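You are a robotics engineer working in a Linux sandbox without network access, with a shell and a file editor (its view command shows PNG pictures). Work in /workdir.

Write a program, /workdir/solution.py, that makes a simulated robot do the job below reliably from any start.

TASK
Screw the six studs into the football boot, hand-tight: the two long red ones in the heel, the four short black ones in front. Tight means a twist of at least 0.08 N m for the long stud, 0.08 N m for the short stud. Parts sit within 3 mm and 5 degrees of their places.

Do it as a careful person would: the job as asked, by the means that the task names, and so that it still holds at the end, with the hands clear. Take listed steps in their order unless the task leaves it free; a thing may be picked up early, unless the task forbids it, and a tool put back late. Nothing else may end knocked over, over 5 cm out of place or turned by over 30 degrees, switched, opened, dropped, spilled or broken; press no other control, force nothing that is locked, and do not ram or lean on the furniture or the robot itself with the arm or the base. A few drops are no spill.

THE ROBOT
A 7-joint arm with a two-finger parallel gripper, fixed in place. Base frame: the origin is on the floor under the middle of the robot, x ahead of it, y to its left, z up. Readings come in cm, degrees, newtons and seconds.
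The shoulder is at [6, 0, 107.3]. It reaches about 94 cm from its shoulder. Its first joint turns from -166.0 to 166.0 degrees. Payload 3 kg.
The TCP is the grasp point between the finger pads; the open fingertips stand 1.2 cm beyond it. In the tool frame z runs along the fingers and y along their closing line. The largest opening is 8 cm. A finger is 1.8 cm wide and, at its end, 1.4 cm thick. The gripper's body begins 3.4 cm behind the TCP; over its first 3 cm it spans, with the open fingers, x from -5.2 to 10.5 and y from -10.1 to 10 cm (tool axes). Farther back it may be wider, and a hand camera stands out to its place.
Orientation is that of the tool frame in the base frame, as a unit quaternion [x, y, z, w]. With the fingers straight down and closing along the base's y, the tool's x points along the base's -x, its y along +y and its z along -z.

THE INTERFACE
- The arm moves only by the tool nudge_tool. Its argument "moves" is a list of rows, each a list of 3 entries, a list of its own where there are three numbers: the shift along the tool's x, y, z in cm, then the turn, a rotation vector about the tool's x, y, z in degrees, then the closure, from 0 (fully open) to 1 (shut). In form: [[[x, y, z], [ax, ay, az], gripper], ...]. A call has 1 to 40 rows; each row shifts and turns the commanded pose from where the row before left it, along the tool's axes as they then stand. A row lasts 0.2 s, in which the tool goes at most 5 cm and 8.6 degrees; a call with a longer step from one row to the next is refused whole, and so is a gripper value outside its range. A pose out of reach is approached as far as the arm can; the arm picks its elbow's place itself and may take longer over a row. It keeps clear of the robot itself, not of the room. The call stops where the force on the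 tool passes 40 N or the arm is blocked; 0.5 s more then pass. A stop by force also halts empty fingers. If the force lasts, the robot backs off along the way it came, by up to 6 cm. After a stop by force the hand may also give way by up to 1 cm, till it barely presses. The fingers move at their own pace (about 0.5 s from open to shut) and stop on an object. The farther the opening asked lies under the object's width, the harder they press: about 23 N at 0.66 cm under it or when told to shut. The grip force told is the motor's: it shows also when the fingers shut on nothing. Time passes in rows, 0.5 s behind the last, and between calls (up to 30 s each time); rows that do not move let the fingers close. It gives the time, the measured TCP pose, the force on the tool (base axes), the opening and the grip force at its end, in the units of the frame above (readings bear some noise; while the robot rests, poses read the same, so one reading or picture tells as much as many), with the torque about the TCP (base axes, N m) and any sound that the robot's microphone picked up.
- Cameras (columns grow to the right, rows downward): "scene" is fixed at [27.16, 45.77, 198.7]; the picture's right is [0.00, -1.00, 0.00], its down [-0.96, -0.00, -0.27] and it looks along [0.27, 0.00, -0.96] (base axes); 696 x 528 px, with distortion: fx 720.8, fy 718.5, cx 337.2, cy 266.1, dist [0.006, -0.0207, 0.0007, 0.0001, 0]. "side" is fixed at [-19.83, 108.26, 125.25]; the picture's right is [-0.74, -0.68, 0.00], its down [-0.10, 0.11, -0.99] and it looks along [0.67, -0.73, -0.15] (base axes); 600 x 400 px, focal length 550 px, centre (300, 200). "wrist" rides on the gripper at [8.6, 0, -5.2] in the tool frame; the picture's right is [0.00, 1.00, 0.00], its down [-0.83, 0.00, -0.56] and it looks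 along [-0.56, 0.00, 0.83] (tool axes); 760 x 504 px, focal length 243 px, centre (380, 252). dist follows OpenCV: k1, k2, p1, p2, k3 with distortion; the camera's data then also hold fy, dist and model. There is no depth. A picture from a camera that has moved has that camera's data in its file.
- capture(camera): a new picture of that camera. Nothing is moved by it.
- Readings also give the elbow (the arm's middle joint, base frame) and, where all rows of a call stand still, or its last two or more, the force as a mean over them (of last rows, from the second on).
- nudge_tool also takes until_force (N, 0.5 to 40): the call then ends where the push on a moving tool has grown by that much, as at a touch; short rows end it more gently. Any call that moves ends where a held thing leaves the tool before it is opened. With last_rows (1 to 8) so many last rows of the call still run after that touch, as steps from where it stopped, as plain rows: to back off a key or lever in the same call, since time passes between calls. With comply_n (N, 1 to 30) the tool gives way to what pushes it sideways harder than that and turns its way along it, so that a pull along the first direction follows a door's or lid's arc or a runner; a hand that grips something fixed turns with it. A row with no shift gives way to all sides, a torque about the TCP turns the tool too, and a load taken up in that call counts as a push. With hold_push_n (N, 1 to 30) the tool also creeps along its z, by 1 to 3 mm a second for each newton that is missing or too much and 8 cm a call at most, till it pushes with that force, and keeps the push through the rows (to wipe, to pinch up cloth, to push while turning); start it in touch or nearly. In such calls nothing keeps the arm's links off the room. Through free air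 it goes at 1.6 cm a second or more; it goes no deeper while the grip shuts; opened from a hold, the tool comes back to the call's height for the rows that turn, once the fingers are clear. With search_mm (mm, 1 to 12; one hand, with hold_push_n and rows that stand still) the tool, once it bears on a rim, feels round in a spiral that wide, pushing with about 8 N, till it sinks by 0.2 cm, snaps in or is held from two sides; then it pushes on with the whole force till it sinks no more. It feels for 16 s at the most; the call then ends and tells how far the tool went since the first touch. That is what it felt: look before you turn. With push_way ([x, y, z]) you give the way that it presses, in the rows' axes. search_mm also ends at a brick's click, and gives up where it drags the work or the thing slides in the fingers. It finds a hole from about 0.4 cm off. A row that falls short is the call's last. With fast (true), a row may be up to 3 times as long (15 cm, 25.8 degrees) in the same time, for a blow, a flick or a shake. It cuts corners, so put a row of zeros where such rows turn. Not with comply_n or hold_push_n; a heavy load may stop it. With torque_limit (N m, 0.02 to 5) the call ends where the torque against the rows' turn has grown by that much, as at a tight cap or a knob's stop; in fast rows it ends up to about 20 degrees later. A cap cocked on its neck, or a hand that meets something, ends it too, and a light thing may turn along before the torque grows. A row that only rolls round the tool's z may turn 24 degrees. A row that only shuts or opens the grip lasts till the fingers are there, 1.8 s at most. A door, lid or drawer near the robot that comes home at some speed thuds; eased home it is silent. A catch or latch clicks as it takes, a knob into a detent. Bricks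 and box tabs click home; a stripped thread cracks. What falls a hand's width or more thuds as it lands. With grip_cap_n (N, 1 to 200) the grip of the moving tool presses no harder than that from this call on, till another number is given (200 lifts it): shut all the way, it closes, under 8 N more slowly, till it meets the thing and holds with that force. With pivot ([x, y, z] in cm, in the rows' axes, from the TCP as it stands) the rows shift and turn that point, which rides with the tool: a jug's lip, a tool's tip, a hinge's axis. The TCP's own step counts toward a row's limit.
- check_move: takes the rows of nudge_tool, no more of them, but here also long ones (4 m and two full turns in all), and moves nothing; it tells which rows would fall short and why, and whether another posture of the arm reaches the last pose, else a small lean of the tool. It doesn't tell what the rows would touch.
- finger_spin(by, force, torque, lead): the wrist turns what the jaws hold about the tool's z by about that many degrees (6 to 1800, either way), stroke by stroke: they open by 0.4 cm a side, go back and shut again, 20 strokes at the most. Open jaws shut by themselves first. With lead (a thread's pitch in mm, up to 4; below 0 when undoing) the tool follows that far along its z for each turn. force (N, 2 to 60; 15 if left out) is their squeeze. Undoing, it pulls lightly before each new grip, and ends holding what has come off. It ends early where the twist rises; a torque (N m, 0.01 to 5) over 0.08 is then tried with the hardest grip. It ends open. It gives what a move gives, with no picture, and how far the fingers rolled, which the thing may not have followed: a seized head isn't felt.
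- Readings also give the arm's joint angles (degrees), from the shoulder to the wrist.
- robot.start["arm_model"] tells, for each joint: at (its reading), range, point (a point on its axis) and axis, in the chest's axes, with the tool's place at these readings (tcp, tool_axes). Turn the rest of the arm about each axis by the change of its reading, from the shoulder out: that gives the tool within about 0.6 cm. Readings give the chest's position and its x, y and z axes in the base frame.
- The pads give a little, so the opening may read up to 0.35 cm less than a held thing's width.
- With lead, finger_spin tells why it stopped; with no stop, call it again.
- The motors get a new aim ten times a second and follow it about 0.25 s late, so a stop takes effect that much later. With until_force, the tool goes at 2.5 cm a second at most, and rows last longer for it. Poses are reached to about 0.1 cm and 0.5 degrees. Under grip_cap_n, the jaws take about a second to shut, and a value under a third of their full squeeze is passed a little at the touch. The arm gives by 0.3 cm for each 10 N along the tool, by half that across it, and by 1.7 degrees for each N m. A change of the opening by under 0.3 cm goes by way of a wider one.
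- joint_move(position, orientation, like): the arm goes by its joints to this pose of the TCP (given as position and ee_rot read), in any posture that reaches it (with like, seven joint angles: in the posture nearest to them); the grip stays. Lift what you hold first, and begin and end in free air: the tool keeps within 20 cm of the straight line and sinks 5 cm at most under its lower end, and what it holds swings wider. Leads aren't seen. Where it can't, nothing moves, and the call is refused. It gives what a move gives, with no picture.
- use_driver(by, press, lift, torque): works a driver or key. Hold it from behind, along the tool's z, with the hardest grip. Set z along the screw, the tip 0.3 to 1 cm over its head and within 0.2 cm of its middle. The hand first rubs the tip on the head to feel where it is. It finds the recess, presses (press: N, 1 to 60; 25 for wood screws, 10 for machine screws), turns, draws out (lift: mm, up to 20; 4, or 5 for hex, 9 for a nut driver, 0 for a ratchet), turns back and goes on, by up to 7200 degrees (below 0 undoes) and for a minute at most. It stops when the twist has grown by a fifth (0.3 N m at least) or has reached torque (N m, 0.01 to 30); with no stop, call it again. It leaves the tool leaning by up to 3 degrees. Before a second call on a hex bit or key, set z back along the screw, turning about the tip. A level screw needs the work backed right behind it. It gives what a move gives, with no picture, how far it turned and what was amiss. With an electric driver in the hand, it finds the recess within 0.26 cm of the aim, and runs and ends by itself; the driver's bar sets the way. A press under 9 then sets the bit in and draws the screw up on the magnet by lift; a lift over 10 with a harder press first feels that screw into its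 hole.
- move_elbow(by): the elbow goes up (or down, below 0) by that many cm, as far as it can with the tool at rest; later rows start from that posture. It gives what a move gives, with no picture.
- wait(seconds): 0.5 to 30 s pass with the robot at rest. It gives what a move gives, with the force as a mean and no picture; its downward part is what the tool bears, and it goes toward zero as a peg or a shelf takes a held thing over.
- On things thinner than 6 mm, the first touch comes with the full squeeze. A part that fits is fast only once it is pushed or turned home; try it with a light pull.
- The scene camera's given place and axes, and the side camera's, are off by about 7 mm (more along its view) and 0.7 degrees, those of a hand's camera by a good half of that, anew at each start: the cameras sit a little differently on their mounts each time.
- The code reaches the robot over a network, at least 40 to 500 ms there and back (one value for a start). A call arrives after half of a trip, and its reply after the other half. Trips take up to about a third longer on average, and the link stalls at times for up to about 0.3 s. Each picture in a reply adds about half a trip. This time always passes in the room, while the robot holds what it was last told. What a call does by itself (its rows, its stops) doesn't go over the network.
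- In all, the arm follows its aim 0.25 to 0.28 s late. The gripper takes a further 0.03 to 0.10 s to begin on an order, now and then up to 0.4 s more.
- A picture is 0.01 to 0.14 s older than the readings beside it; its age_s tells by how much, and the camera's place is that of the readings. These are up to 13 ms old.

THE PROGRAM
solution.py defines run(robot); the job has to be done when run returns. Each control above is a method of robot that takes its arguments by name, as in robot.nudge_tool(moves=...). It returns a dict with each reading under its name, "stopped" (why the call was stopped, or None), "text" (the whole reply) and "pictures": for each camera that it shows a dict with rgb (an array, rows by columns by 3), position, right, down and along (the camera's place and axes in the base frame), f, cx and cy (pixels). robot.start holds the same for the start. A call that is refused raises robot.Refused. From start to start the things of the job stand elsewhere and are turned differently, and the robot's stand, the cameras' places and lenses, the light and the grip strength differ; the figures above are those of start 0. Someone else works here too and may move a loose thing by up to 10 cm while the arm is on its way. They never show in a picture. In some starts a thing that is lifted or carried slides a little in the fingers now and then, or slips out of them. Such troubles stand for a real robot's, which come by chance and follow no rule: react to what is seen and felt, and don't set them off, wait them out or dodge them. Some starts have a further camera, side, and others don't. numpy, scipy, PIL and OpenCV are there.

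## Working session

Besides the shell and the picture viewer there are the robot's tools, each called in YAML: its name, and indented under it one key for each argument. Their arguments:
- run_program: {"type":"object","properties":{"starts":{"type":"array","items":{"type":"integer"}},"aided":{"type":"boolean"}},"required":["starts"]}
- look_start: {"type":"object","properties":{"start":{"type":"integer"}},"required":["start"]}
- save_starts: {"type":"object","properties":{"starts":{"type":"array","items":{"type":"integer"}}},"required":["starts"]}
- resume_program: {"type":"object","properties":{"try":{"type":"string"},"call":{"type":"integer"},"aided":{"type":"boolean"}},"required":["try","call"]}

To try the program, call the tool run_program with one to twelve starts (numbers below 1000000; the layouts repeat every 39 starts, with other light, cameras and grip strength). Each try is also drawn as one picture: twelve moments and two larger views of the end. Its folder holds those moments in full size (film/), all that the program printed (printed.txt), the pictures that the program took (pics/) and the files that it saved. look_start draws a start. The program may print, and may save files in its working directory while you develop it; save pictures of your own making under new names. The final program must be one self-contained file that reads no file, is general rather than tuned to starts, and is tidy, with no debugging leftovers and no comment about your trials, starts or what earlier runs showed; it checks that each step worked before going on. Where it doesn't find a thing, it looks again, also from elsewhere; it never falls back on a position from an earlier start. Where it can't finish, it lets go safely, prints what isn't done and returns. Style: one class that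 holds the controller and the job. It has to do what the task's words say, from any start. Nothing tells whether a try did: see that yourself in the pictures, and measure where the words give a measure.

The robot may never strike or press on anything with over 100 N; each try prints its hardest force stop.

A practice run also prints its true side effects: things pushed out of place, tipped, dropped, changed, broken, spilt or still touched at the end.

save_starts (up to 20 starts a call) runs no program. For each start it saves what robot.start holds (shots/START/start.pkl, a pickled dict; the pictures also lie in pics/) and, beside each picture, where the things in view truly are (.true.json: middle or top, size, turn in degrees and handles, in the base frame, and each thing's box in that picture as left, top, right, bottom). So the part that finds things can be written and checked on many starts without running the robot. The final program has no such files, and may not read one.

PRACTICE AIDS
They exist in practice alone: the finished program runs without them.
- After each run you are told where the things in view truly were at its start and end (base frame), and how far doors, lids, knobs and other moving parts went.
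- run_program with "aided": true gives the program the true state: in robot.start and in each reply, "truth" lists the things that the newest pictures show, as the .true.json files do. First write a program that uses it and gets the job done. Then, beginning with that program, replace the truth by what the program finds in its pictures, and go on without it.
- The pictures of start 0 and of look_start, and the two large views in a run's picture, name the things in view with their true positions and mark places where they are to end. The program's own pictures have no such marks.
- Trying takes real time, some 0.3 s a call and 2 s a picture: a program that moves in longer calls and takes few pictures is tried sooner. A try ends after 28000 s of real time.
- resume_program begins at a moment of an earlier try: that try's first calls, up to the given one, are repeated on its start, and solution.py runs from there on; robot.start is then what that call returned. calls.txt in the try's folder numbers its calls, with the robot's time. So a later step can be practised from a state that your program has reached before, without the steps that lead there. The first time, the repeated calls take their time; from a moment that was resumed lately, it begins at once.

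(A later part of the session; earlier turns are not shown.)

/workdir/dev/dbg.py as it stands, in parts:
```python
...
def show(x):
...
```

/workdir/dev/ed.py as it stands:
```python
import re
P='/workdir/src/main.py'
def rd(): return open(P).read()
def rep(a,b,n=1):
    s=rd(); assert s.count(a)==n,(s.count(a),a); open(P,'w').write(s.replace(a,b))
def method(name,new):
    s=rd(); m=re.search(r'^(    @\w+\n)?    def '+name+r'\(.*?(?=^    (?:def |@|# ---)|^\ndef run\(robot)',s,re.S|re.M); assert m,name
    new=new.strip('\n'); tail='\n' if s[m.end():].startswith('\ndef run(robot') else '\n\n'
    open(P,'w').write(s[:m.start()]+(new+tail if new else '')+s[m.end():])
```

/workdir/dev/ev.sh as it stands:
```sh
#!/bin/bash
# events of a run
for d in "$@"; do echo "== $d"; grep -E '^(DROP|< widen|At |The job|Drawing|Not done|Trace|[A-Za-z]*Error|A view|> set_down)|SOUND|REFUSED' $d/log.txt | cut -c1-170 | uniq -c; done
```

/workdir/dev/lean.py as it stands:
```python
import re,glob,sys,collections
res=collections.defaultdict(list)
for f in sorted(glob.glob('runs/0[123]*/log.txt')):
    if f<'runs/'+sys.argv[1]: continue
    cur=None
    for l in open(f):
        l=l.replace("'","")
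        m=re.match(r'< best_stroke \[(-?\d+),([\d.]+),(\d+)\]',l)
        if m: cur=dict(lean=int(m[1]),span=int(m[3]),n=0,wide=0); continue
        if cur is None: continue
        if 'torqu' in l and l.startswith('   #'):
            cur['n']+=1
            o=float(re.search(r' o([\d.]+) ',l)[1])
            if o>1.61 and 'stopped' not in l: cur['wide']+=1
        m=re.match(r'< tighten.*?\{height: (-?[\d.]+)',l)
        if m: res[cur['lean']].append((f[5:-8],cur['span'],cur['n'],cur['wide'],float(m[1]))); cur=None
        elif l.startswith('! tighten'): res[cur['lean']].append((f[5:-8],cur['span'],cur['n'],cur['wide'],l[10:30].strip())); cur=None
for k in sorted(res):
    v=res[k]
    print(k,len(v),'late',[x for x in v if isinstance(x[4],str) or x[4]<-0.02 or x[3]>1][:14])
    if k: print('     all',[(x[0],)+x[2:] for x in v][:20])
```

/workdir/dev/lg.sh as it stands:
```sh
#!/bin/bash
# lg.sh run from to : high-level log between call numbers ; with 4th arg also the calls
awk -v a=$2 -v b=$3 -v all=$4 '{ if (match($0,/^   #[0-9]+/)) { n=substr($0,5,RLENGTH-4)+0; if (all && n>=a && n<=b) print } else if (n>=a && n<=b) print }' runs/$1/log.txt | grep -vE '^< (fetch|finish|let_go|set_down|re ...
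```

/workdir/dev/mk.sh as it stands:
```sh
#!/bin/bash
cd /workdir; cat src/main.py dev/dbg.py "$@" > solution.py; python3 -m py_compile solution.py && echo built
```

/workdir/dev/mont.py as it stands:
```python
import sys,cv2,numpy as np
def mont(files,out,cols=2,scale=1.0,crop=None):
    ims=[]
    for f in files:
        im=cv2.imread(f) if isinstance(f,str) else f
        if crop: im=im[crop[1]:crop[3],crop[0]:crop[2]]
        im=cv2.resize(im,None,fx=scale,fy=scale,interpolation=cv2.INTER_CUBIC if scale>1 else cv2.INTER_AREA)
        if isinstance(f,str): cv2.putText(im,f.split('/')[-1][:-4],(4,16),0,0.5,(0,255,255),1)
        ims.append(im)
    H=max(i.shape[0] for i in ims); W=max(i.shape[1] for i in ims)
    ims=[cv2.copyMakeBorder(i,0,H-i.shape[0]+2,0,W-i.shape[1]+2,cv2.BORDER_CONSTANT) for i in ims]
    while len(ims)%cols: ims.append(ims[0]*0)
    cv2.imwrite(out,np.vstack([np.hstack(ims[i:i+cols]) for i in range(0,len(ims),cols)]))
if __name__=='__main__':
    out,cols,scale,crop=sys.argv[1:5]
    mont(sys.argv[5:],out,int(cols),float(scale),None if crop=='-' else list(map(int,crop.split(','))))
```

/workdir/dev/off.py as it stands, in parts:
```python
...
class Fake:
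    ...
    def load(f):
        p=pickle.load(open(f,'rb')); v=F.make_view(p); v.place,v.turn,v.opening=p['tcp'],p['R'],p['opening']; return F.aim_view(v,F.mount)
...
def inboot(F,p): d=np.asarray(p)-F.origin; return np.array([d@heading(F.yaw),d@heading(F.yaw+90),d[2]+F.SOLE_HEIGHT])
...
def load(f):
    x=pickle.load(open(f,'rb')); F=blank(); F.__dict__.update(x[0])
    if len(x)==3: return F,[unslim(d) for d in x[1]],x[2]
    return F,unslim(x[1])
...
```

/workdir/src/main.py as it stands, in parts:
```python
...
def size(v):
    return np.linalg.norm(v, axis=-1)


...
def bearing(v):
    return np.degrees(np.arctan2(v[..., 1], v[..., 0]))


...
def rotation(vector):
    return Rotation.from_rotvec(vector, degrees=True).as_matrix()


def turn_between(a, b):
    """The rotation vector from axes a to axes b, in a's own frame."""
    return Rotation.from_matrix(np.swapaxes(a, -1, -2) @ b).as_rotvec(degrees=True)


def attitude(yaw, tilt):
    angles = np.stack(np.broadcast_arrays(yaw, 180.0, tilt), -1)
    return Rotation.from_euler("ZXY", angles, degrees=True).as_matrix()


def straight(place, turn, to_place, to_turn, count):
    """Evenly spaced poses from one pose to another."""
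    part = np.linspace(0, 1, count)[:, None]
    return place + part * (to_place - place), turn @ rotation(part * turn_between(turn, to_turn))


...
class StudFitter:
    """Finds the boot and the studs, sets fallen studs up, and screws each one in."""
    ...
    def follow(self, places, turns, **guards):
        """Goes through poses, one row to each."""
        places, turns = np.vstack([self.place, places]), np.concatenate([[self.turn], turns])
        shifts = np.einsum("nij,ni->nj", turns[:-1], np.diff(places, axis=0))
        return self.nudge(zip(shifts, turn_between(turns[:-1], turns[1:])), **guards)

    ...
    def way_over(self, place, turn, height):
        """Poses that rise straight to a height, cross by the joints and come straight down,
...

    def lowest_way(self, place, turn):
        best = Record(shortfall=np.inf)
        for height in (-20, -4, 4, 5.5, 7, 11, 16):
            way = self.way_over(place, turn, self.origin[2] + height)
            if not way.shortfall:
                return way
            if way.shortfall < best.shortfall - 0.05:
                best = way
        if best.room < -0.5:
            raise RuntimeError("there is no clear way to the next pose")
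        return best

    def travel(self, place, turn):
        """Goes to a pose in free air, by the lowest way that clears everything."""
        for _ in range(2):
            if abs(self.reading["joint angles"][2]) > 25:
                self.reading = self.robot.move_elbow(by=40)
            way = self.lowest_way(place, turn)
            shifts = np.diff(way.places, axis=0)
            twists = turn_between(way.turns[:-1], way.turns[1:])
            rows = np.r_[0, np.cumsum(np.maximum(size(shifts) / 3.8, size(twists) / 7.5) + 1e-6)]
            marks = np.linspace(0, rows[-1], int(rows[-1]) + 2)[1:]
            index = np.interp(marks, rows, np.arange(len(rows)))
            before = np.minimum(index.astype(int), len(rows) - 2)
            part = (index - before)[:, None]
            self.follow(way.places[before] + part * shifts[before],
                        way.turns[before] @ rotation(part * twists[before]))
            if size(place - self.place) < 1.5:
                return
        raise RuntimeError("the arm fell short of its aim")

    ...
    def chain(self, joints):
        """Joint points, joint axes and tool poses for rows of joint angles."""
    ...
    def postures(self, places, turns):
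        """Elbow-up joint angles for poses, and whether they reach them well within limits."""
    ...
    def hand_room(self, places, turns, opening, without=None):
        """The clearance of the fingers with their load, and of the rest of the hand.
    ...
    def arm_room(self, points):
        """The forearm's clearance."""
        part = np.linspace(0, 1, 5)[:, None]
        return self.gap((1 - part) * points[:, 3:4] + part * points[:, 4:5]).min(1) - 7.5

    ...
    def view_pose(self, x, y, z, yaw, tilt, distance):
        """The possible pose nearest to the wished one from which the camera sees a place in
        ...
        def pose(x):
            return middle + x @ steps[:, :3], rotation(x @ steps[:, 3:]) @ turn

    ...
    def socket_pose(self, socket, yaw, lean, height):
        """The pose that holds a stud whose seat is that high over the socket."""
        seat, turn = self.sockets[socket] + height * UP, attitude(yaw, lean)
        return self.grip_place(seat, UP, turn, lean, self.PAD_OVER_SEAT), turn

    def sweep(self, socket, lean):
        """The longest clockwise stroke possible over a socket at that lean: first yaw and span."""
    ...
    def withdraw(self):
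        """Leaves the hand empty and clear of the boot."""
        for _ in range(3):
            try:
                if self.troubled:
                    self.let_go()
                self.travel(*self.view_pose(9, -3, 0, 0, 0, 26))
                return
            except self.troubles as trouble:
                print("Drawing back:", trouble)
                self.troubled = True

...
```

run_program:
  starts: [228,267,231,232,233,234,235,236,237,238,239,240]

```text
start 228: the program ran to its end; ended at 1434 s after 648 calls; force stops 0; side effects: none; picture: runs/041_start228/film.png
truly, at the start (base frame, cm): long stud middle [20.7, 69.4, 92.3], turned -45.0 degrees; long stud middle [38.8, 48.0, 90.9], turned -27.0 degrees; short stud middle [12.1, 77.6, 90.9], turned 55.0 degrees; short stud middle [24.3, 65.8, 92.0], turned -45.0 degrees; short stud middle [27.8, 62.3, 92.0], turned -45.0 degrees; short stud middle [31.3, 58.8, 92.0], turned -45.0 degrees
truly, at the end (base frame, cm): long stud middle [30.6, 79.2, 101.5], turned 9.0 degrees; long stud middle [27.4, 76.0, 101.5], turned 9.0 degrees; short stud middle [43.6, 66.5, 101.2], turned -164.0 degrees; short stud middle [35.7, 66.8, 101.2], turned 139.0 degrees; short stud middle [39.7, 62.7, 101.2], turned -168.0 degrees; short stud middle [39.8, 70.9, 101.2], turned 20.0 degrees; stud block middle [26.0, 64.1, 90.8], turned -45.0 degrees; leaflet middle [39.0, 94.7, 103.3], turned -45.0 degrees; soap dispenser pump middle [67.0, 83.8, 105.8], slid to -0.0 (shut 0.0, open 1.3)
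truly, parts that move: soap dispenser pump slides from 0 (shut) to 13 (open) mm: -0 at the start, -0 to -0 on the way, -0 at the end; right shoe cupboard door turns from 0 (shut) to 108 (open) degrees: 0 at the start, 0 to 0 on the way, 0 at the end
done [0, 1, 2, 3, 4, 5] calls 648 clock 1433.4

start 267: the program ran to its end; ended at 1355 s after 686 calls; force stops 0; side effects: none; picture: runs/041_start267/film.png
truly, at the start (base frame, cm): long stud middle [20.7, 69.4, 92.3], turned -45.0 degrees; long stud middle [38.8, 48.0, 90.9], turned -27.0 degrees; short stud middle [12.1, 77.6, 90.9], turned 55.0 degrees; short stud middle [24.3, 65.8, 92.0], turned -45.0 degrees; short stud middle [27.8, 62.3, 92.0], turned -45.0 degrees; short stud middle [31.3, 58.8, 92.0], turned -45.0 degrees
truly, at the end (base frame, cm): long stud middle [30.6, 79.2, 101.5], turned 19.0 degrees; long stud middle [27.4, 76.0, 101.5], turned -98.0 degrees; short stud middle [43.6, 66.5, 101.2], turned -20.0 degrees; short stud middle [39.7, 62.7, 101.2], turned -170.0 degrees; short stud middle [39.8, 70.9, 101.2], turned 80.0 degrees; short stud middle [35.7, 66.8, 101.2], turned -160.0 degrees; stud block middle [26.0, 64.0, 90.8], turned -45.0 degrees; leaflet middle [39.0, 94.7, 103.3], turned -45.0 degrees; soap dispenser pump middle [67.0, 83.8, 105.8], slid to -0.0 (shut 0.0, open 1.3)
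truly, parts that move: soap dispenser pump slides from 0 (shut) to 13 (open) mm: -0 at the start, -0 to -0 on the way, -0 at the end; right shoe cupboard door turns from 0 (shut) to 108 (open) degrees: 0 at the start, 0 to 0 on the way, 0 at the end
done [0, 1, 2, 3, 4, 5] calls 686 clock 1354.5

start 231: the program ran to its end; ended at 881 s after 423 calls; force stops 0; side effects: none; picture: runs/041_start231/film.png
truly, at the start (base frame, cm): long stud middle [18.8, 67.8, 91.2], turned 48.0 degrees; long stud middle [40.0, 45.7, 92.3], turned -46.0 degrees; short stud middle [11.7, 77.5, 91.0], turned -39.0 degrees; short stud middle [29.5, 56.5, 92.0], turned -46.0 degrees; short stud middle [33.0, 52.9, 92.0], turned -46.0 degrees; short stud middle [36.5, 49.3, 92.0], turned -46.0 degrees
truly, at the end (base frame, cm): long stud middle [27.4, 68.9, 101.5], turned 111.0 degrees; long stud middle [30.6, 72.1, 101.5], turned 141.0 degrees; short stud middle [43.5, 59.4, 101.2], turned -5.0 degrees; short stud middle [35.7, 59.7, 101.2], turned 135.0 degrees; short stud middle [39.8, 63.8, 101.2], turned 100.0 degrees; short stud middle [39.7, 55.6, 101.2], turned 131.0 degrees; stud block middle [31.3, 54.8, 90.8], turned -46.0 degrees; leaflet middle [32.5, 93.9, 103.3], turned -34.0 degrees; soap dispenser pump middle [67.0, 76.7, 105.8], slid to -0.0 (shut 0.0, open 1.3)
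truly, parts that move: soap dispenser pump slides from 0 (shut) to 13 (open) mm: -0 at the start, -0 to -0 on the way, -0 at the end; right shoe cupboard door turns from 0 (shut) to 108 (open) degrees: 0 at the start, 0 to 0 on the way, 0 at the end; left shoe cupboard door turns from 0 (shut) to 108 (open) degrees: 0 at the start, 0 to 0 on the way, 0 at the end
done [0, 1, 2, 3, 4, 5] calls 423 clock 880.9

start 232: the program ran to its end; ended at 1126 s after 521 calls; force stops 0; side effects: none; picture: runs/041_start232/film.png
truly, at the start (base frame, cm): long stud middle [4.3, 70.3, 90.9], turned -131.0 degrees; long stud middle [31.4, 48.5, 91.2], turned -179.0 degrees; short stud middle [2.2, 82.1, 91.0], turned 165.0 degrees; short stud middle [15.6, 62.3, 92.0], turned -45.0 degrees; short stud middle [18.5, 54.4, 90.9], turned -27.0 degrees; short stud middle [22.7, 55.3, 92.0], turned -45.0 degrees; stud block middle [17.4, 60.6, 90.8], turned -45.0 degrees
truly, at the end (base frame, cm): long stud middle [16.8, 72.4, 101.5], turned 88.0 degrees; long stud middle [20.0, 75.6, 101.5], turned 136.0 degrees; short stud middle [32.9, 62.9, 101.2], turned 126.0 degrees; short stud middle [29.2, 67.4, 101.2], turned -161.0 degrees; short stud middle [29.1, 59.1, 101.2], turned -160.0 degrees; short stud middle [25.1, 63.3, 101.2], turned 150.0 degrees; stud block middle [17.4, 60.5, 90.8], turned -45.0 degrees; leaflet middle [18.7, 97.8, 103.3], turned -38.0 degrees; soap dispenser pump middle [56.4, 80.2, 105.8], slid to -0.0 (shut 0.0, open 1.3)
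truly, parts that move: soap dispenser pump slides from 0 (shut) to 13 (open) mm: -0 at the start, -0 to -0 on the way, -0 at the end; right shoe cupboard door turns from 0 (shut) to 108 (open) degrees: 0 at the start, 0 to 0 on the way, 0 at the end; left shoe cupboard door turns from 0 (shut) to 108 (open) degrees: 0 at the start, 0 to 0 on the way, 0 at the end
done [0, 1, 2, 3, 4, 5] calls 521 clock 1126.0

start 233: the program ran to its end; ended at 823 s after 393 calls; force stops 0; side effects: none; picture: runs/041_start233/film.png
truly, at the start (base frame, cm): long stud middle [57.7, -25.5, 92.3], turned -137.0 degrees; long stud middle [42.8, -46.5, 91.2], turned -85.0 degrees; short stud middle [77.9, -22.4, 91.0], turned 34.0 degrees; short stud middle [54.1, -28.9, 92.0], turned -137.0 degrees; short stud middle [50.4, -32.3, 92.0], turned -137.0 degrees; short stud middle [46.8, -35.7, 92.0], turned -137.0 degrees; stud block middle [52.2, -30.6, 90.8], turned -137.0 degrees
truly, at the end (base frame, cm): long stud middle [68.6, -34.1, 101.5], turned 100.0 degrees; long stud middle [65.4, -30.9, 101.5], turned 100.0 degrees; short stud middle [55.9, -47.1, 101.2], turned -134.0 degrees; short stud middle [56.2, -39.3, 101.2], turned 43.0 degrees; short stud middle [60.3, -43.4, 101.2], turned 31.0 degrees; short stud middle [52.1, -43.3, 101.2], turned 28.0 degrees; stud block middle [52.2, -30.6, 90.8], turned -137.0 degrees; leaflet middle [87.4, -34.4, 103.3], turned -129.0 degrees; soap dispenser pump middle [73.2, -70.5, 105.8], slid to -0.0 (shut 0.0, open 1.3)
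truly, parts that move: soap dispenser pump slides from 0 (shut) to 13 (open) mm: -0 at the start, -0 to -0 on the way, -0 at the end; right shoe cupboard door turns from 0 (shut) to 108 (open) degrees: 0 at the start, 0 to 0 on the way, 0 at the end
done [0, 1, 2, 3, 4, 5] calls 393 clock 822.5

start 234: the program ran to its end; ended at 895 s after 389 calls; force stops 0; side effects: none; picture: runs/041_start234/film.png
truly, at the start (base frame, cm): long stud middle [55.3, 50.1, 92.3], turned -96.0 degrees; long stud middle [53.1, 19.9, 91.2], turned -24.0 degrees; short stud middle [55.9, 55.0, 92.0], turned -96.0 degrees; short stud middle [54.8, 45.1, 92.0], turned -96.0 degrees; short stud middle [54.3, 40.1, 92.0], turned -96.0 degrees; short stud middle [53.7, 35.2, 92.0], turned -96.0 degrees; stud block middle [54.5, 42.6, 90.8], turned -96.0 degrees
truly, at the end (base frame, cm): long stud middle [63.1, 44.3, 101.5], turned 174.0 degrees; long stud middle [67.6, 44.3, 101.5], turned 170.0 degrees; short stud middle [67.8, 26.2, 101.2], turned 14.0 degrees; short stud middle [68.3, 31.9, 101.2], turned 160.0 degrees; short stud middle [62.5, 31.9, 101.2], turned 85.0 degrees; short stud middle [62.4, 26.2, 101.2], turned 100.0 degrees; stud block middle [54.5, 42.7, 90.8], turned -96.0 degrees; leaflet middle [81.7, 55.1, 103.3], turned -86.0 degrees; soap dispenser pump middle [96.6, 21.8, 105.8], slid to -0.0 (shut 0.0, open 1.3)
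truly, parts that move: soap dispenser pump slides from 0 (shut) to 13 (open) mm: -0 at the start, -0 to -0 on the way, -0 at the end; right shoe cupboard door turns from 0 (shut) to 108 (open) degrees: 0 at the start, 0 to 0 on the way, 0 at the end
done [0, 1, 2, 3, 4, 5] calls 389 clock 895.3

start 235: the program ran to its end; ended at 792 s after 388 calls; force stops 0; side effects: none; picture: runs/041_start235/film.png
truly, at the start (base frame, cm): long stud middle [54.9, 34.3, 92.3], turned -40.0 degrees; long stud middle [70.1, 21.3, 92.3], turned -40.0 degrees; short stud middle [52.3, 50.5, 91.0], turned 69.0 degrees; short stud middle [58.7, 31.1, 92.0], turned -40.0 degrees; short stud middle [62.5, 27.8, 92.0], turned -40.0 degrees; short stud middle [66.3, 24.6, 92.0], turned -40.0 degrees; stud block middle [60.6, 29.4, 90.8], turned -40.0 degrees
truly, at the end (base frame, cm): long stud middle [62.4, 47.4, 101.5], turned 170.0 degrees; long stud middle [59.2, 44.2, 101.5], turned 110.0 degrees; short stud middle [75.4, 34.6, 101.2], turned -82.0 degrees; short stud middle [71.6, 30.8, 101.2], turned 160.0 degrees; short stud middle [67.5, 35.0, 101.2], turned 159.0 degrees; short stud middle [71.6, 39.1, 101.2], turned 101.0 degrees; stud block middle [60.6, 29.4, 90.8], turned -40.0 degrees; leaflet middle [72.0, 68.2, 103.3], turned -32.0 degrees; soap dispenser pump middle [98.8, 51.9, 105.8], slid to -0.0 (shut 0.0, open 1.3)
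truly, parts that move: soap dispenser pump slides from 0 (shut) to 13 (open) mm: -0 at the start, -0 to -0 on the way, -0 at the end; right shoe cupboard door turns from 0 (shut) to 108 (open) degrees: 0 at the start, 0 to 0 on the way, 0 at the end
done [0, 1, 2, 3, 4, 5] calls 388 clock 792.0

start 236: the program ran to its end; ended at 871 s after 401 calls; force stops 0; side effects: none; picture: runs/041_start236/film.png
truly, at the start (base frame, cm): long stud middle [33.2, 45.7, 92.3], turned -6.0 degrees; long stud middle [53.1, 43.7, 92.3], turned -6.0 degrees; short stud middle [15.7, 55.3, 91.0], turned 79.0 degrees; short stud middle [38.2, 45.2, 92.0], turned -6.0 degrees; short stud middle [43.2, 44.7, 92.0], turned -6.0 degrees; short stud middle [48.2, 44.2, 92.0], turned -6.0 degrees; stud block middle [40.7, 45.0, 90.8], turned -6.0 degrees
truly, at the end (base frame, cm): long stud middle [30.7, 57.6, 101.5], turned 139.0 degrees; long stud middle [30.6, 53.1, 101.5], turned 129.0 degrees; short stud middle [48.8, 57.8, 101.2], turned -61.0 degrees; short stud middle [43.0, 58.3, 101.2], turned 129.0 degrees; short stud middle [48.8, 52.4, 101.2], turned 129.0 degrees; short stud middle [43.0, 52.5, 101.2], turned 130.0 degrees; stud block middle [40.7, 45.0, 90.8], turned -6.0 degrees; leaflet middle [23.5, 77.8, 103.3], turned 13.0 degrees; soap dispenser pump middle [53.1, 86.6, 105.8], slid to -0.0 (shut 0.0, open 1.3)
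truly, parts that move: soap dispenser pump slides from 0 (shut) to 13 (open) mm: -0 at the start, -0 to -0 on the way, -0 at the end; right shoe cupboard door turns from 0 (shut) to 108 (open) degrees: 0 at the start, 0 to 0 on the way, 0 at the end
done [0, 1, 2, 3, 4, 5] calls 401 clock 870.8

start 237: the program ran to its end; ended at 789 s after 373 calls; force stops 0; side effects: none; picture: runs/041_start237/film.png
truly, at the start (base frame, cm): long stud middle [48.9, -21.6, 92.3], turned -137.0 degrees; long stud middle [34.2, -35.2, 92.3], turned -137.0 degrees; short stud middle [55.9, -12.3, 91.0], turned 120.0 degrees; short stud middle [45.2, -25.0, 92.0], turned -137.0 degrees; short stud middle [41.5, -28.4, 92.0], turned -137.0 degrees; short stud middle [37.9, -31.8, 92.0], turned -137.0 degrees
truly, at the end (base frame, cm): long stud middle [61.5, -27.1, 101.5], turned 43.0 degrees; long stud middle [58.3, -23.9, 101.5], turned 51.0 degrees; short stud middle [48.8, -40.0, 101.2], turned -150.0 degrees; short stud middle [45.0, -36.2, 101.2], turned 87.0 degrees; short stud middle [49.1, -32.2, 101.2], turned 32.0 degrees; short stud middle [53.2, -36.3, 101.2], turned 29.0 degrees; stud block middle [43.4, -26.7, 90.8], turned -137.0 degrees; leaflet middle [80.2, -35.5, 103.3], turned -128.0 degrees; soap dispenser pump middle [66.1, -63.5, 105.8], slid to -0.0 (shut 0.0, open 1.3)
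truly, parts that move: soap dispenser pump slides from 0 (shut) to 13 (open) mm: -0 at the start, -0 to -0 on the way, -0 at the end; right shoe cupboard door turns from 0 (shut) to 108 (open) degrees: 0 at the start, 0 to 0 on the way, 0 at the end
done [0, 1, 2, 3, 4, 5] calls 373 clock 789.2

start 238: the program ran to its end; ended at 884 s after 432 calls; force stops 0; side effects: none; picture: runs/041_start238/film.png
truly, at the start (base frame, cm): long stud middle [53.5, 28.4, 92.3], turned -92.0 degrees; long stud middle [54.4, 3.4, 91.2], turned -94.0 degrees; short stud middle [61.2, 37.8, 91.0], turned -42.0 degrees; short stud middle [53.3, 23.4, 92.0], turned -92.0 degrees; short stud middle [53.2, 18.4, 92.0], turned -92.0 degrees; short stud middle [53.0, 13.4, 92.0], turned -92.0 degrees; stud block middle [53.2, 20.9, 90.8], turned -92.0 degrees
truly, at the end (base frame, cm): long stud middle [67.6, 29.4, 101.5], turned 161.0 degrees; long stud middle [63.1, 29.4, 101.5], turned 42.0 degrees; short stud middle [62.4, 11.2, 101.2], turned -175.0 degrees; short stud middle [62.5, 17.0, 101.2], turned 79.0 degrees; short stud middle [67.8, 11.2, 101.2], turned 125.0 degrees; short stud middle [68.3, 17.0, 101.2], turned 91.0 degrees; stud block middle [53.3, 20.9, 90.8], turned -92.0 degrees; leaflet middle [82.3, 38.5, 103.3], turned -76.0 degrees; soap dispenser pump middle [96.6, 6.9, 105.8], slid to -0.0 (shut 0.0, open 1.3)
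truly, parts that move: soap dispenser pump slides from 0 (shut) to 13 (open) mm: -0 at the start, -0 to -0 on the way, -0 at the end; right shoe cupboard door turns from 0 (shut) to 108 (open) degrees: 0 at the start, 0 to 0 on the way, 0 at the end
done [0, 1, 2, 3, 4, 5] calls 432 clock 884.0

start 239: the program ran to its end; ended at 960 s after 428 calls; force stops 0; side effects: none; picture: runs/041_start239/film.png
truly, at the start (base frame, cm): long stud middle [20.0, 57.5, 92.3], turned -40.0 degrees; long stud middle [35.3, 44.7, 92.3], turned -40.0 degrees; short stud middle [10.1, 69.9, 91.0], turned 51.0 degrees; short stud middle [23.8, 54.3, 92.0], turned -40.0 degrees; short stud middle [27.7, 51.1, 92.0], turned -40.0 degrees; short stud middle [31.5, 47.9, 92.0], turned -40.0 degrees
truly, at the end (base frame, cm): long stud middle [27.1, 68.6, 101.5], turned 169.0 degrees; long stud middle [23.8, 65.4, 101.5], turned 151.0 degrees; short stud middle [36.2, 52.1, 101.2], turned 179.0 degrees; short stud middle [40.0, 55.9, 101.2], turned 162.0 degrees; short stud middle [32.2, 56.2, 101.2], turned -20.0 degrees; short stud middle [36.3, 60.3, 101.2], turned -20.0 degrees; stud block middle [25.7, 52.7, 90.8], turned -40.0 degrees; leaflet middle [30.6, 87.4, 103.3], turned -33.0 degrees; soap dispenser pump middle [63.4, 73.2, 105.8], slid to -0.0 (shut 0.0, open 1.3)
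truly, parts that move: soap dispenser pump slides from 0 (shut) to 13 (open) mm: -0 at the start, -0 to -0 on the way, -0 at the end; right shoe cupboard door turns from 0 (shut) to 108 (open) degrees: 0 at the start, 0 to 0 on the way, 0 at the end
done [0, 1, 2, 3, 4, 5] calls 428 clock 959.3

start 240: the program ran to its end; ended at 912 s after 418 calls; force stops 0; side effects: none; picture: runs/041_start240/film.png
truly, at the start (base frame, cm): long stud middle [59.0, 31.7, 90.9], turned 153.0 degrees; long stud middle [58.4, 2.1, 92.3], turned -91.0 degrees; short stud middle [72.3, 38.9, 91.0], turned -24.0 degrees; short stud middle [58.7, 17.1, 92.0], turned -91.0 degrees; short stud middle [58.6, 12.1, 92.0], turned -91.0 degrees; short stud middle [58.5, 7.1, 92.0], turned -91.0 degrees; stud block middle [58.7, 14.6, 90.8], turned -91.0 degrees
truly, at the end (base frame, cm): long stud middle [68.1, 24.3, 101.5], turned -32.0 degrees; long stud middle [72.6, 24.4, 101.5], turned 88.0 degrees; short stud middle [72.8, 6.2, 101.2], turned 140.0 degrees; short stud middle [67.4, 6.2, 101.2], turned 125.0 degrees; short stud middle [67.5, 12.0, 101.2], turned 140.0 degrees; short stud middle [73.3, 12.0, 101.2], turned 79.0 degrees; stud block middle [58.7, 14.6, 90.8], turned -91.0 degrees; leaflet middle [93.9, 33.7, 103.3], turned -101.0 degrees; soap dispenser pump middle [101.6, 1.9, 105.8], slid to -0.0 (shut 0.0, open 1.3)
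truly, parts that move: soap dispenser pump slides from 0 (shut) to 13 (open) mm: -0 at the start, -0 to -0 on the way, -0 at the end; left shoe cupboard door turns from 0 (shut) to 108 (open) degrees: 0 at the start, 0 to 0 on the way, 0 at the end; right shoe cupboard door turns from 0 (shut) to 108 (open) degrees: 0 at the start, 0 to 0 on the way, 0 at the end
done [0, 1, 2, 3, 4, 5] calls 418 clock 912.0
```

```bash
cd /workdir; dev/ev.sh runs/041*; python3 dev/lean.py 041; cp src/main.py src/main_041.py
```

```text
== runs/041_start228
      1 > set_down [] #32
      1 > set_down [] #567
== runs/041_start231
      1 > set_down [] #32
      1 > set_down [] #48
== runs/041_start232
      1 > set_down [] #34
      1 At the near heel socket: there is no clear way to the next pose
      1 > set_down [] #35
      1 > set_down [] #58
      1 At the far heel socket: the stud is not where it was
      1 > set_down [] #162
      1 > set_down [] #178
      1 > set_down [] #386
== runs/041_start233
== runs/041_start234
== runs/041_start235
== runs/041_start236
== runs/041_start237
== runs/041_start238
== runs/041_start239
== runs/041_start240
      1 > set_down [] #33
== runs/041_start267
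      1 > set_down [] #33
      1 At the near heel socket: the fingers did not get the stud
      1 > set_down [] #69
      1 > set_down [] #85
      1 > set_down [] #596
      1 > set_down [] #615
```

```bash
cd /workdir; sed -i "s#runs/0\[123\]\*#runs/0[1-9]*#" dev/lean.py; python3 dev/lean.py 041; W=200 dev/lg.sh 041_start232 24 40 1; grep -l "no clear way" runs/0[2-4]*/log.txt runs/0[2-4]*/printed.txt 2>/dev/null; ls runs/041_start232/*.pkl | head -5
```

```text
-24 2 late []
     all [('041_start228', 31, 0, 0.05), ('041_start267', 31, 0, 0.05)]
-17 2 late []
     all [('041_start228', 16, 0, 0.05), ('041_start267', 16, 0, 0.05)]
-10 2 late []
     all [('041_start228', 15, 0, 0.05), ('041_start267', 15, 0, 0.05)]
0 66 late []
   #25 t46 r18  p[4.35,70.25,97.83] y-15 l0.1 F[-0.6,-0.7,0.4] M0.0 o5.99 q3 26 q7 -65  
< fit_pose <L [4.36,70.44,90.82] tilt95 az129 hex10>
> pick_up [<L [4.36,70.44,90.82] tilt95 az129 hex10>,[<view>,<view>],0] #26
< plan_grip {cost: 12.65,place: [4.41,70.4,91.56],turn: y-36 l30,opening: 3.1,direct: False,askew: False} 
   #27 t50 r1  p[4.46,70.28,97.75] y-15 l0.1 F[-0.8,-0.3,0.1] M0.0 o3.1 q3 26 q7 -65  
   #28 t51 move_ r0 {by: 40.0} p[4.36,70.29,97.7] y-15 l0.1 F[1.0,0.1,-0.3] M0.0 o3.1 q3 12 q7 -69  
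   #29 t53 r5  p[3.05,71.61,94.71] y-36 l30.0 F[0.2,0.4,-0.3] M0.0 o3.1 q3 1 q7 -44  
   #31 t54 r1  p[3.01,71.38,94.55] y-36 l30.1 F[-0.3,0.5,0.0] M-0.01 o3.1 q3 1 q7 -43  
   #32 t57 r9 {until: 5.0} p[4.49,70.37,91.61] y-37 l30.1 F[0.1,0.4,-0.3] M0.02 o3.1 q3 1 q7 -42  
   #33 t58 r1  p[4.49,70.37,91.61] y-37 l30.1 F[-0.5,0.5,-0.9] M0.04 o1.88 q3 1 q7 -42  
   #34 t60 r6 {until: 15.0} p[4.45,70.38,94.21] y-37 l30.1 F[-0.1,-0.2,-0.3] M0.03 o1.88 q3 1 q7 -42  
< pick_up False [-0.53,0.0,0.63] axis [-0.9,-0.0,-0.43]
> set_down [] #34
< plan_set_down [[46.01,63.72,91.5],[[0.66,-0.64,-0.38],[-0.56,-0.77,0.32],[-0.5,0.0,-0.] 
! set_down there is no clear way to the next pose
At the near heel socket: there is no clear way to the next pose
> recover [] #34
> let_go [] #34
   #35 t63 r7 {until: 8.0} p[4.48,70.37,96.17] y-37 l30.1 F[1.0,-0.5,0.1] M-0.01 o1.88 q3 1 q7 -43  
> set_down [] #35
< plan_set_down [[46.01,63.72,91.5],[[0.66,-0.64,-0.38],[-0.56,-0.77,0.32],[-0.5,0.0,-0.] 
! set_down there is no clear way to the next pose
   #36 t68 r21 {until: 3.0} p[4.46,70.42,91.62] y-37 l30.1 F[-0.1,-0.2,0.9] M-0.01 o1.88 q3 2 q7 -42 @ 17: F
   #37 t69 r1  p[4.46,70.42,91.61] y-37 l30.1 F[-0.6,-0.2,0.5] M-0.02 o2.99 q3 2 q7 -42  
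   #38 t70 r4  p[3.44,71.15,93.79] y-37 l30.1 F[-0.3,-0.8,0.9] M-0.02 o2.99 q3 2 q7 -42  
   #39 t71 r1  p[3.4,71.16,93.79] y-37 l30.1 F[0.7,-0.4,0.5] M0.03 o2.99 q3 2 q7 -42  
   #40 t75 r13  p[32.26,48.22,108.67] y-115 l12.1 F[-0.7,-0.8,-0.3] M0.01 o2.99 q3 -9 q7 -4  
runs/035_start224/log.txt
runs/041_start232/log.txt
runs/041_start232/x0021_survey.pkl
runs/041_start232/x0026_fit_pose.pkl
runs/041_start232/x0030_look_again.pkl
runs/041_start232/x0047_survey.pkl
runs/041_start232/x0052_fit_pose.pkl
```

```bash
cd /workdir; W=200 dev/lg.sh 035_start224 645 649 1; cat > /tmp/t.py <<'E'
import sys; sys.path.insert(0,'/workdir/dev')
from off import *
def case(f,p0,y0,l0,mid,p1,y1,l1):
    F,V,(stud,)=load(f)
    F.studs=[s for s in F.studs if size(s.middle-stud.middle)>1.5]
    stud.middle=np.array(mid); F.held=stud
    F.reading=dict(F.reading); F.reading['position']=p0; F.reading['ee_rot']=Rotation.from_matrix(attitude(y0,l0)).as_quat(); F.reading['opening']=1.8
    if p1 is None:
        s=F.sweep(4,l1); print(s); p1,t1=F.socket_pose(4,s[0],l1,1.5)
    else: t1=attitude(y1,l1)
    print('postures',F.postures(np.array([p0,p1]),np.array([F.turn,t1])))
    for h in (-20,-4,4,5.5,7,11,16,22):
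        w=F.way_over(np.array(p1),t1,F.origin[2]+h)
        r=F.hand_room(w.places,w.turns,1.8); i=r.min(0).argmin()
        print(h,round(w.room,2),'hand',r.min(1).round(2),i,w.places[i].round(1),inboot(F,w.places[i]).round(1))
    print('leaflet',inboot(F,F.leaflet[0]).round(1),bearing(F.leaflet[1])-F.yaw)
    return F
if __name__=='__main__':
    case('/workdir/runs/041_start232/x0026_fit_pose.pkl',[4.45,70.38,94.21],-37,30,[-0.53,0,0.63],[46.01,63.72,93.5],-40,-30)
    import glob
    case('/workdir/runs/035_start224/x0639_fit_pose.pkl',[52.54,47.85,94.5],-99,30,[0.04,0,1.19],None,0,-4.6)
E
python3 /tmp/t.py
```

```text
   #645 t1384 r1  p[52.58,47.89,92.03] y-99 l29.9 F[0.0,-0.1,-0.3] M0.01 o3.06 q3 -10 q7 -31  
   #646 t1386 r1  p[52.59,47.85,92.03] y-99 l30.1 F[0.3,-0.1,0.2] M0.02 o1.77 q3 -10 q7 -31  
   #647 t1388 r6 {until: 15.0} p[52.65,47.64,94.47] y-99 l30.1 F[-0.2,-0.1,0.3] M-0.03 o1.77 q3 -10 q7 -32  
< pick_up True [0.04,0.0,1.19] axis [-0.08,0.0,-1.0]
> start_thread [4] #647
! start_thread there is no clear way to the next pose
At the near toe socket: there is no clear way to the next pose
> recover [] #647
> let_go [] #647
   #648 t1390 r7 {until: 8.0} p[52.45,47.81,96.49] y-99 l30.2 F[-0.2,0.0,1.1] M0.03 o1.77 q3 -10 q7 -32  
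> set_down [] #648
< plan_set_down [[45.15,50.46,92.13],[[-0.15,-0.98,-0.09],[-0.85,0.17,-0.49],[0.5,0.0,-0.] 
   #649 t1393 r3  p[45.13,50.44,94.12] y-100 l30.0 F[0.9,-0.9,-0.3] M-0.01 o1.77 q3 -11 q7 -25  
postures (array([[  97.40706465,   52.34965718,    0.        ,   56.62026178,
         -20.94160977,   92.82167618,  -42.56785805],
       [  51.54732161,   45.52910907,    0.        ,   72.92708149,
          33.51565819,   64.8811434 , -103.92169632]]), array([ True,  True]))
-20 -5.0 hand [-5.  -4.9] 69 [22.9 69.8 91.9] [6.1 0.1 2. ]
-4 -5.0 hand [-5.   -3.89] 69 [23.1 69.9 94.7] [6.1 0.3 4.8]
4 -1.13 hand [-1.13  0.78] 61 [ 17.9  70.1 101.5] [ 2.3 -3.2 11.6]
5.5 -1.22 hand [-1.22  0.78] 59 [ 16.6  69.4 101.5] [ 1.9 -4.6 11.6]
7 -1.22 hand [-1.22  0.29] 60 [ 17.2  68.7 101.6] [ 2.8 -4.6 11.6]
11 -1.55 hand [-0.91 -1.55] 54 [ 13.6  66.2 101.1] [ 2.  -9.  11.2]
16 -13.49 hand [ -4.7  -13.49] 39 [ 5.8 54.2 93.5] [  5.  -23.    3.6]
22 -8.1 hand [-0.53 -8.1 ] 57 [ 31.   61.4 107.6] [17.8 -0.2 17.7]
leaflet [ 8.3 10.4 -0. ] 96.00900595749452
(np.float64(320.0), np.int64(220))
postures (array([[  50.46827629,   47.20614314,    0.        ,   64.3323412 ,
         -14.78353073,   94.75247526,  -28.29954494],
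       [  17.10016016,   49.48703854,    0.        ,   47.59601055,
           3.85688313,   85.42117216, -123.28758182]]), array([ True,  True]))
-20 -4.1 hand [-4.1  -1.63] 67 [65.6 39.3 98.1] [-2.  -1.1  8. ]
-4 -3.41 hand [-3.41 -1.14] 68 [66.  38.8 99.5] [-1.4 -1.2  9.4]
4 -0.79 hand [-0.79  3.07] 71 [ 67.2  37.6 104.1] [ 0.4 -1.2 14. ]
5.5 -0.2 hand [-0.2   3.27] 72 [ 67.3  36.9 104.7] [ 0.9 -1.6 14.6]
7 -0.72 hand [-0.72  2.37] 92 [ 74.6  27.  103.7] [13.  -3.5 13.6]
11 -1.5 hand [-0.79 -1.5 ] 87 [ 70.   28.3 101.8] [ 8.9 -5.9 11.7]
16 -1.33 hand [ 0.96 -1.33] 60 [ 55.9  36.  104.1] [ -6.5 -10.3  14. ]
22 -26.87 hand [-20.04 -26.87] 71 [44.9 27.  70.2] [ -8.  -24.4 -19.8]
leaflet [93.  35.2 -0. ] 103.32453126189077
```

```bash
cd /workdir; python3 - <<'E'
import sys; sys.path.insert(0,'/workdir/dev')
from ed import *
method('way_over','''    def way_over(self, start, goal, height):
        """Poses that rise straight to a height, cross by the joints and come straight down,
        with their least clearance and how much that falls short."""
        ends = np.maximum([start[0], goal[0]], (-np.inf, -np.inf, height))
        joints = np.linspace(*self.postures(ends, np.array([start[1], goal[1]]))[0], 60)
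        points, _, places, turns = self.chain(joints)
        places, turns = map(np.concatenate, zip(
            straight(*start, places[0], turns[0], 40), (places, turns),
            straight(places[-1], turns[-1], *goal, 40)))
        room = self.hand_room(places, turns, self.reading["opening"]).min(0)
        room[40:-40] = np.minimum(room[40:-40], self.arm_room(points))
        shortfall = max(0, min(1.2, room[0], room[-1]) - 0.15 - room.min())
        return Record(places=places, turns=turns, room=room.min(), shortfall=shortfall)
''')
method('lowest_way','''    def lowest_way(self, start, goal):
        best = Record(shortfall=np.inf)
        for height in (-20, -4, 4, 5.5, 7, 11, 16):
            way = self.way_over(start, goal, self.origin[2] + height)
            if not way.shortfall:
                return way
            if way.shortfall < best.shortfall - 0.05:
                best = way
        return best

    def open_pose(self):
        """A pose well above the boot and in front of it."""
        return self.view_pose(9, -3, 0, 0, 0, 26)

    def plan_way(self, goal):
        """The poses of the lowest way or, if that is tight, of a clearer one by the open pose."""
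        start = self.place, self.turn
        legs = [self.lowest_way(start, goal)]
        if legs[0].shortfall > 0.4:
            between = self.open_pose()
            detour = [self.lowest_way(start, between), self.lowest_way(between, goal)]
            if max(leg.shortfall for leg in detour) < legs[0].shortfall - 0.3:
                legs = detour
        if min(leg.room for leg in legs) < -0.5:
            raise RuntimeError("there is no clear way to the next pose")
        return np.vstack([leg.places for leg in legs]), np.vstack([leg.turns for leg in legs])
''')
method('travel','''    def travel(self, place, turn):
        """Goes to a pose in free air, by a way that clears everything."""
        for _ in range(2):
            if abs(self.reading["joint angles"][2]) > 25:
                self.reading = self.robot.move_elbow(by=40)
            places, turns = self.plan_way((place, turn))
            shifts, twists = np.diff(places, axis=0), turn_between(turns[:-1], turns[1:])
            rows = np.r_[0, np.cumsum(np.maximum(size(shifts) / 3.8, size(twists) / 7.5) + 1e-6)]
            marks = np.linspace(0, rows[-1], int(rows[-1]) + 2)[1:]
            index = np.interp(marks, rows, np.arange(len(rows)))
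            before = np.minimum(index.astype(int), len(rows) - 2)
            part = (index - before)[:, None]
            self.follow(places[before] + part * shifts[before],
                        turns[before] @ rotation(part * twists[before]))
            if size(place - self.place) < 1.5:
                return
        raise RuntimeError("the arm fell short of its aim")
''')
rep('''                self.travel(*self.view_pose(9, -3, 0, 0, 0, 26))
''','''                self.travel(*self.open_pose())
''')
E
awk 'length>100' src/main.py; diff src/main_041.py src/main.py | grep -c '^[<>]'
cat > /tmp/t.py <<'E'
import sys; sys.path.insert(0,'/workdir/dev')
from off import *
def case(f,p0,y0,l0,mid,p1,y1,l1):
    F,V,(stud,)=load(f)
    F.studs=[s for s in F.studs if size(s.middle-stud.middle)>1.5]
    stud.middle=np.array(mid); F.held=stud; F.width=0
    F.reading=dict(F.reading); F.reading['position']=p0; F.reading['ee_rot']=Rotation.from_matrix(attitude(y0,l0)).as_quat(); F.reading['opening']=1.8
    if p1 is None:
        s=F.sweep(4,l1); p1,t1=F.socket_pose(4,s[0],l1,1.5)
    else: t1=attitude(y1,l1)
    goal=np.array(p1),t1; start=F.place,F.turn; b=F.open_pose()
    print([ (round(w.room,2),round(w.shortfall,2)) for w in (F.lowest_way(start,goal),F.lowest_way(start,b),F.lowest_way(b,goal))], b[0].round(1), F.plan_way(goal)[1].shape)
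case('/workdir/runs/041_start232/x0026_fit_pose.pkl',[4.45,70.38,94.21],-37,30,[-0.53,0,0.63],[46.01,63.72,93.5],-40,-30)
case('/workdir/runs/035_start224/x0639_fit_pose.pkl',[52.54,47.85,94.5],-99,30,[0.04,0,1.19],None,0,-4.6)
E
python3 /tmp/t.py
cat >> dev/dbg.py <<'E'
_lw = StudFitter.lowest_way
def lowest_way(self, start, goal):
    w = _lw(self, start, goal)
    if w.shortfall > 0.1: print(f'TIGHT room {w.room:.2f} short {w.shortfall:.2f} {show(start[0])} {show(goal[0])}')
    return w
StudFitter.lowest_way = lowest_way
E
dev/mk.sh
```

```text
46
[(np.float64(-1.13), np.float64(1.76)), (np.float64(1.59), 0), (np.float64(0.78), 0)] [ 18.6  61.3 117.1] (280, 3, 3)
[(np.float64(-0.2), np.float64(1.01)), (np.float64(2.05), 0), (np.float64(0.96), 0)] [ 67.9  26.  117.2] (280, 3, 3)
built
```

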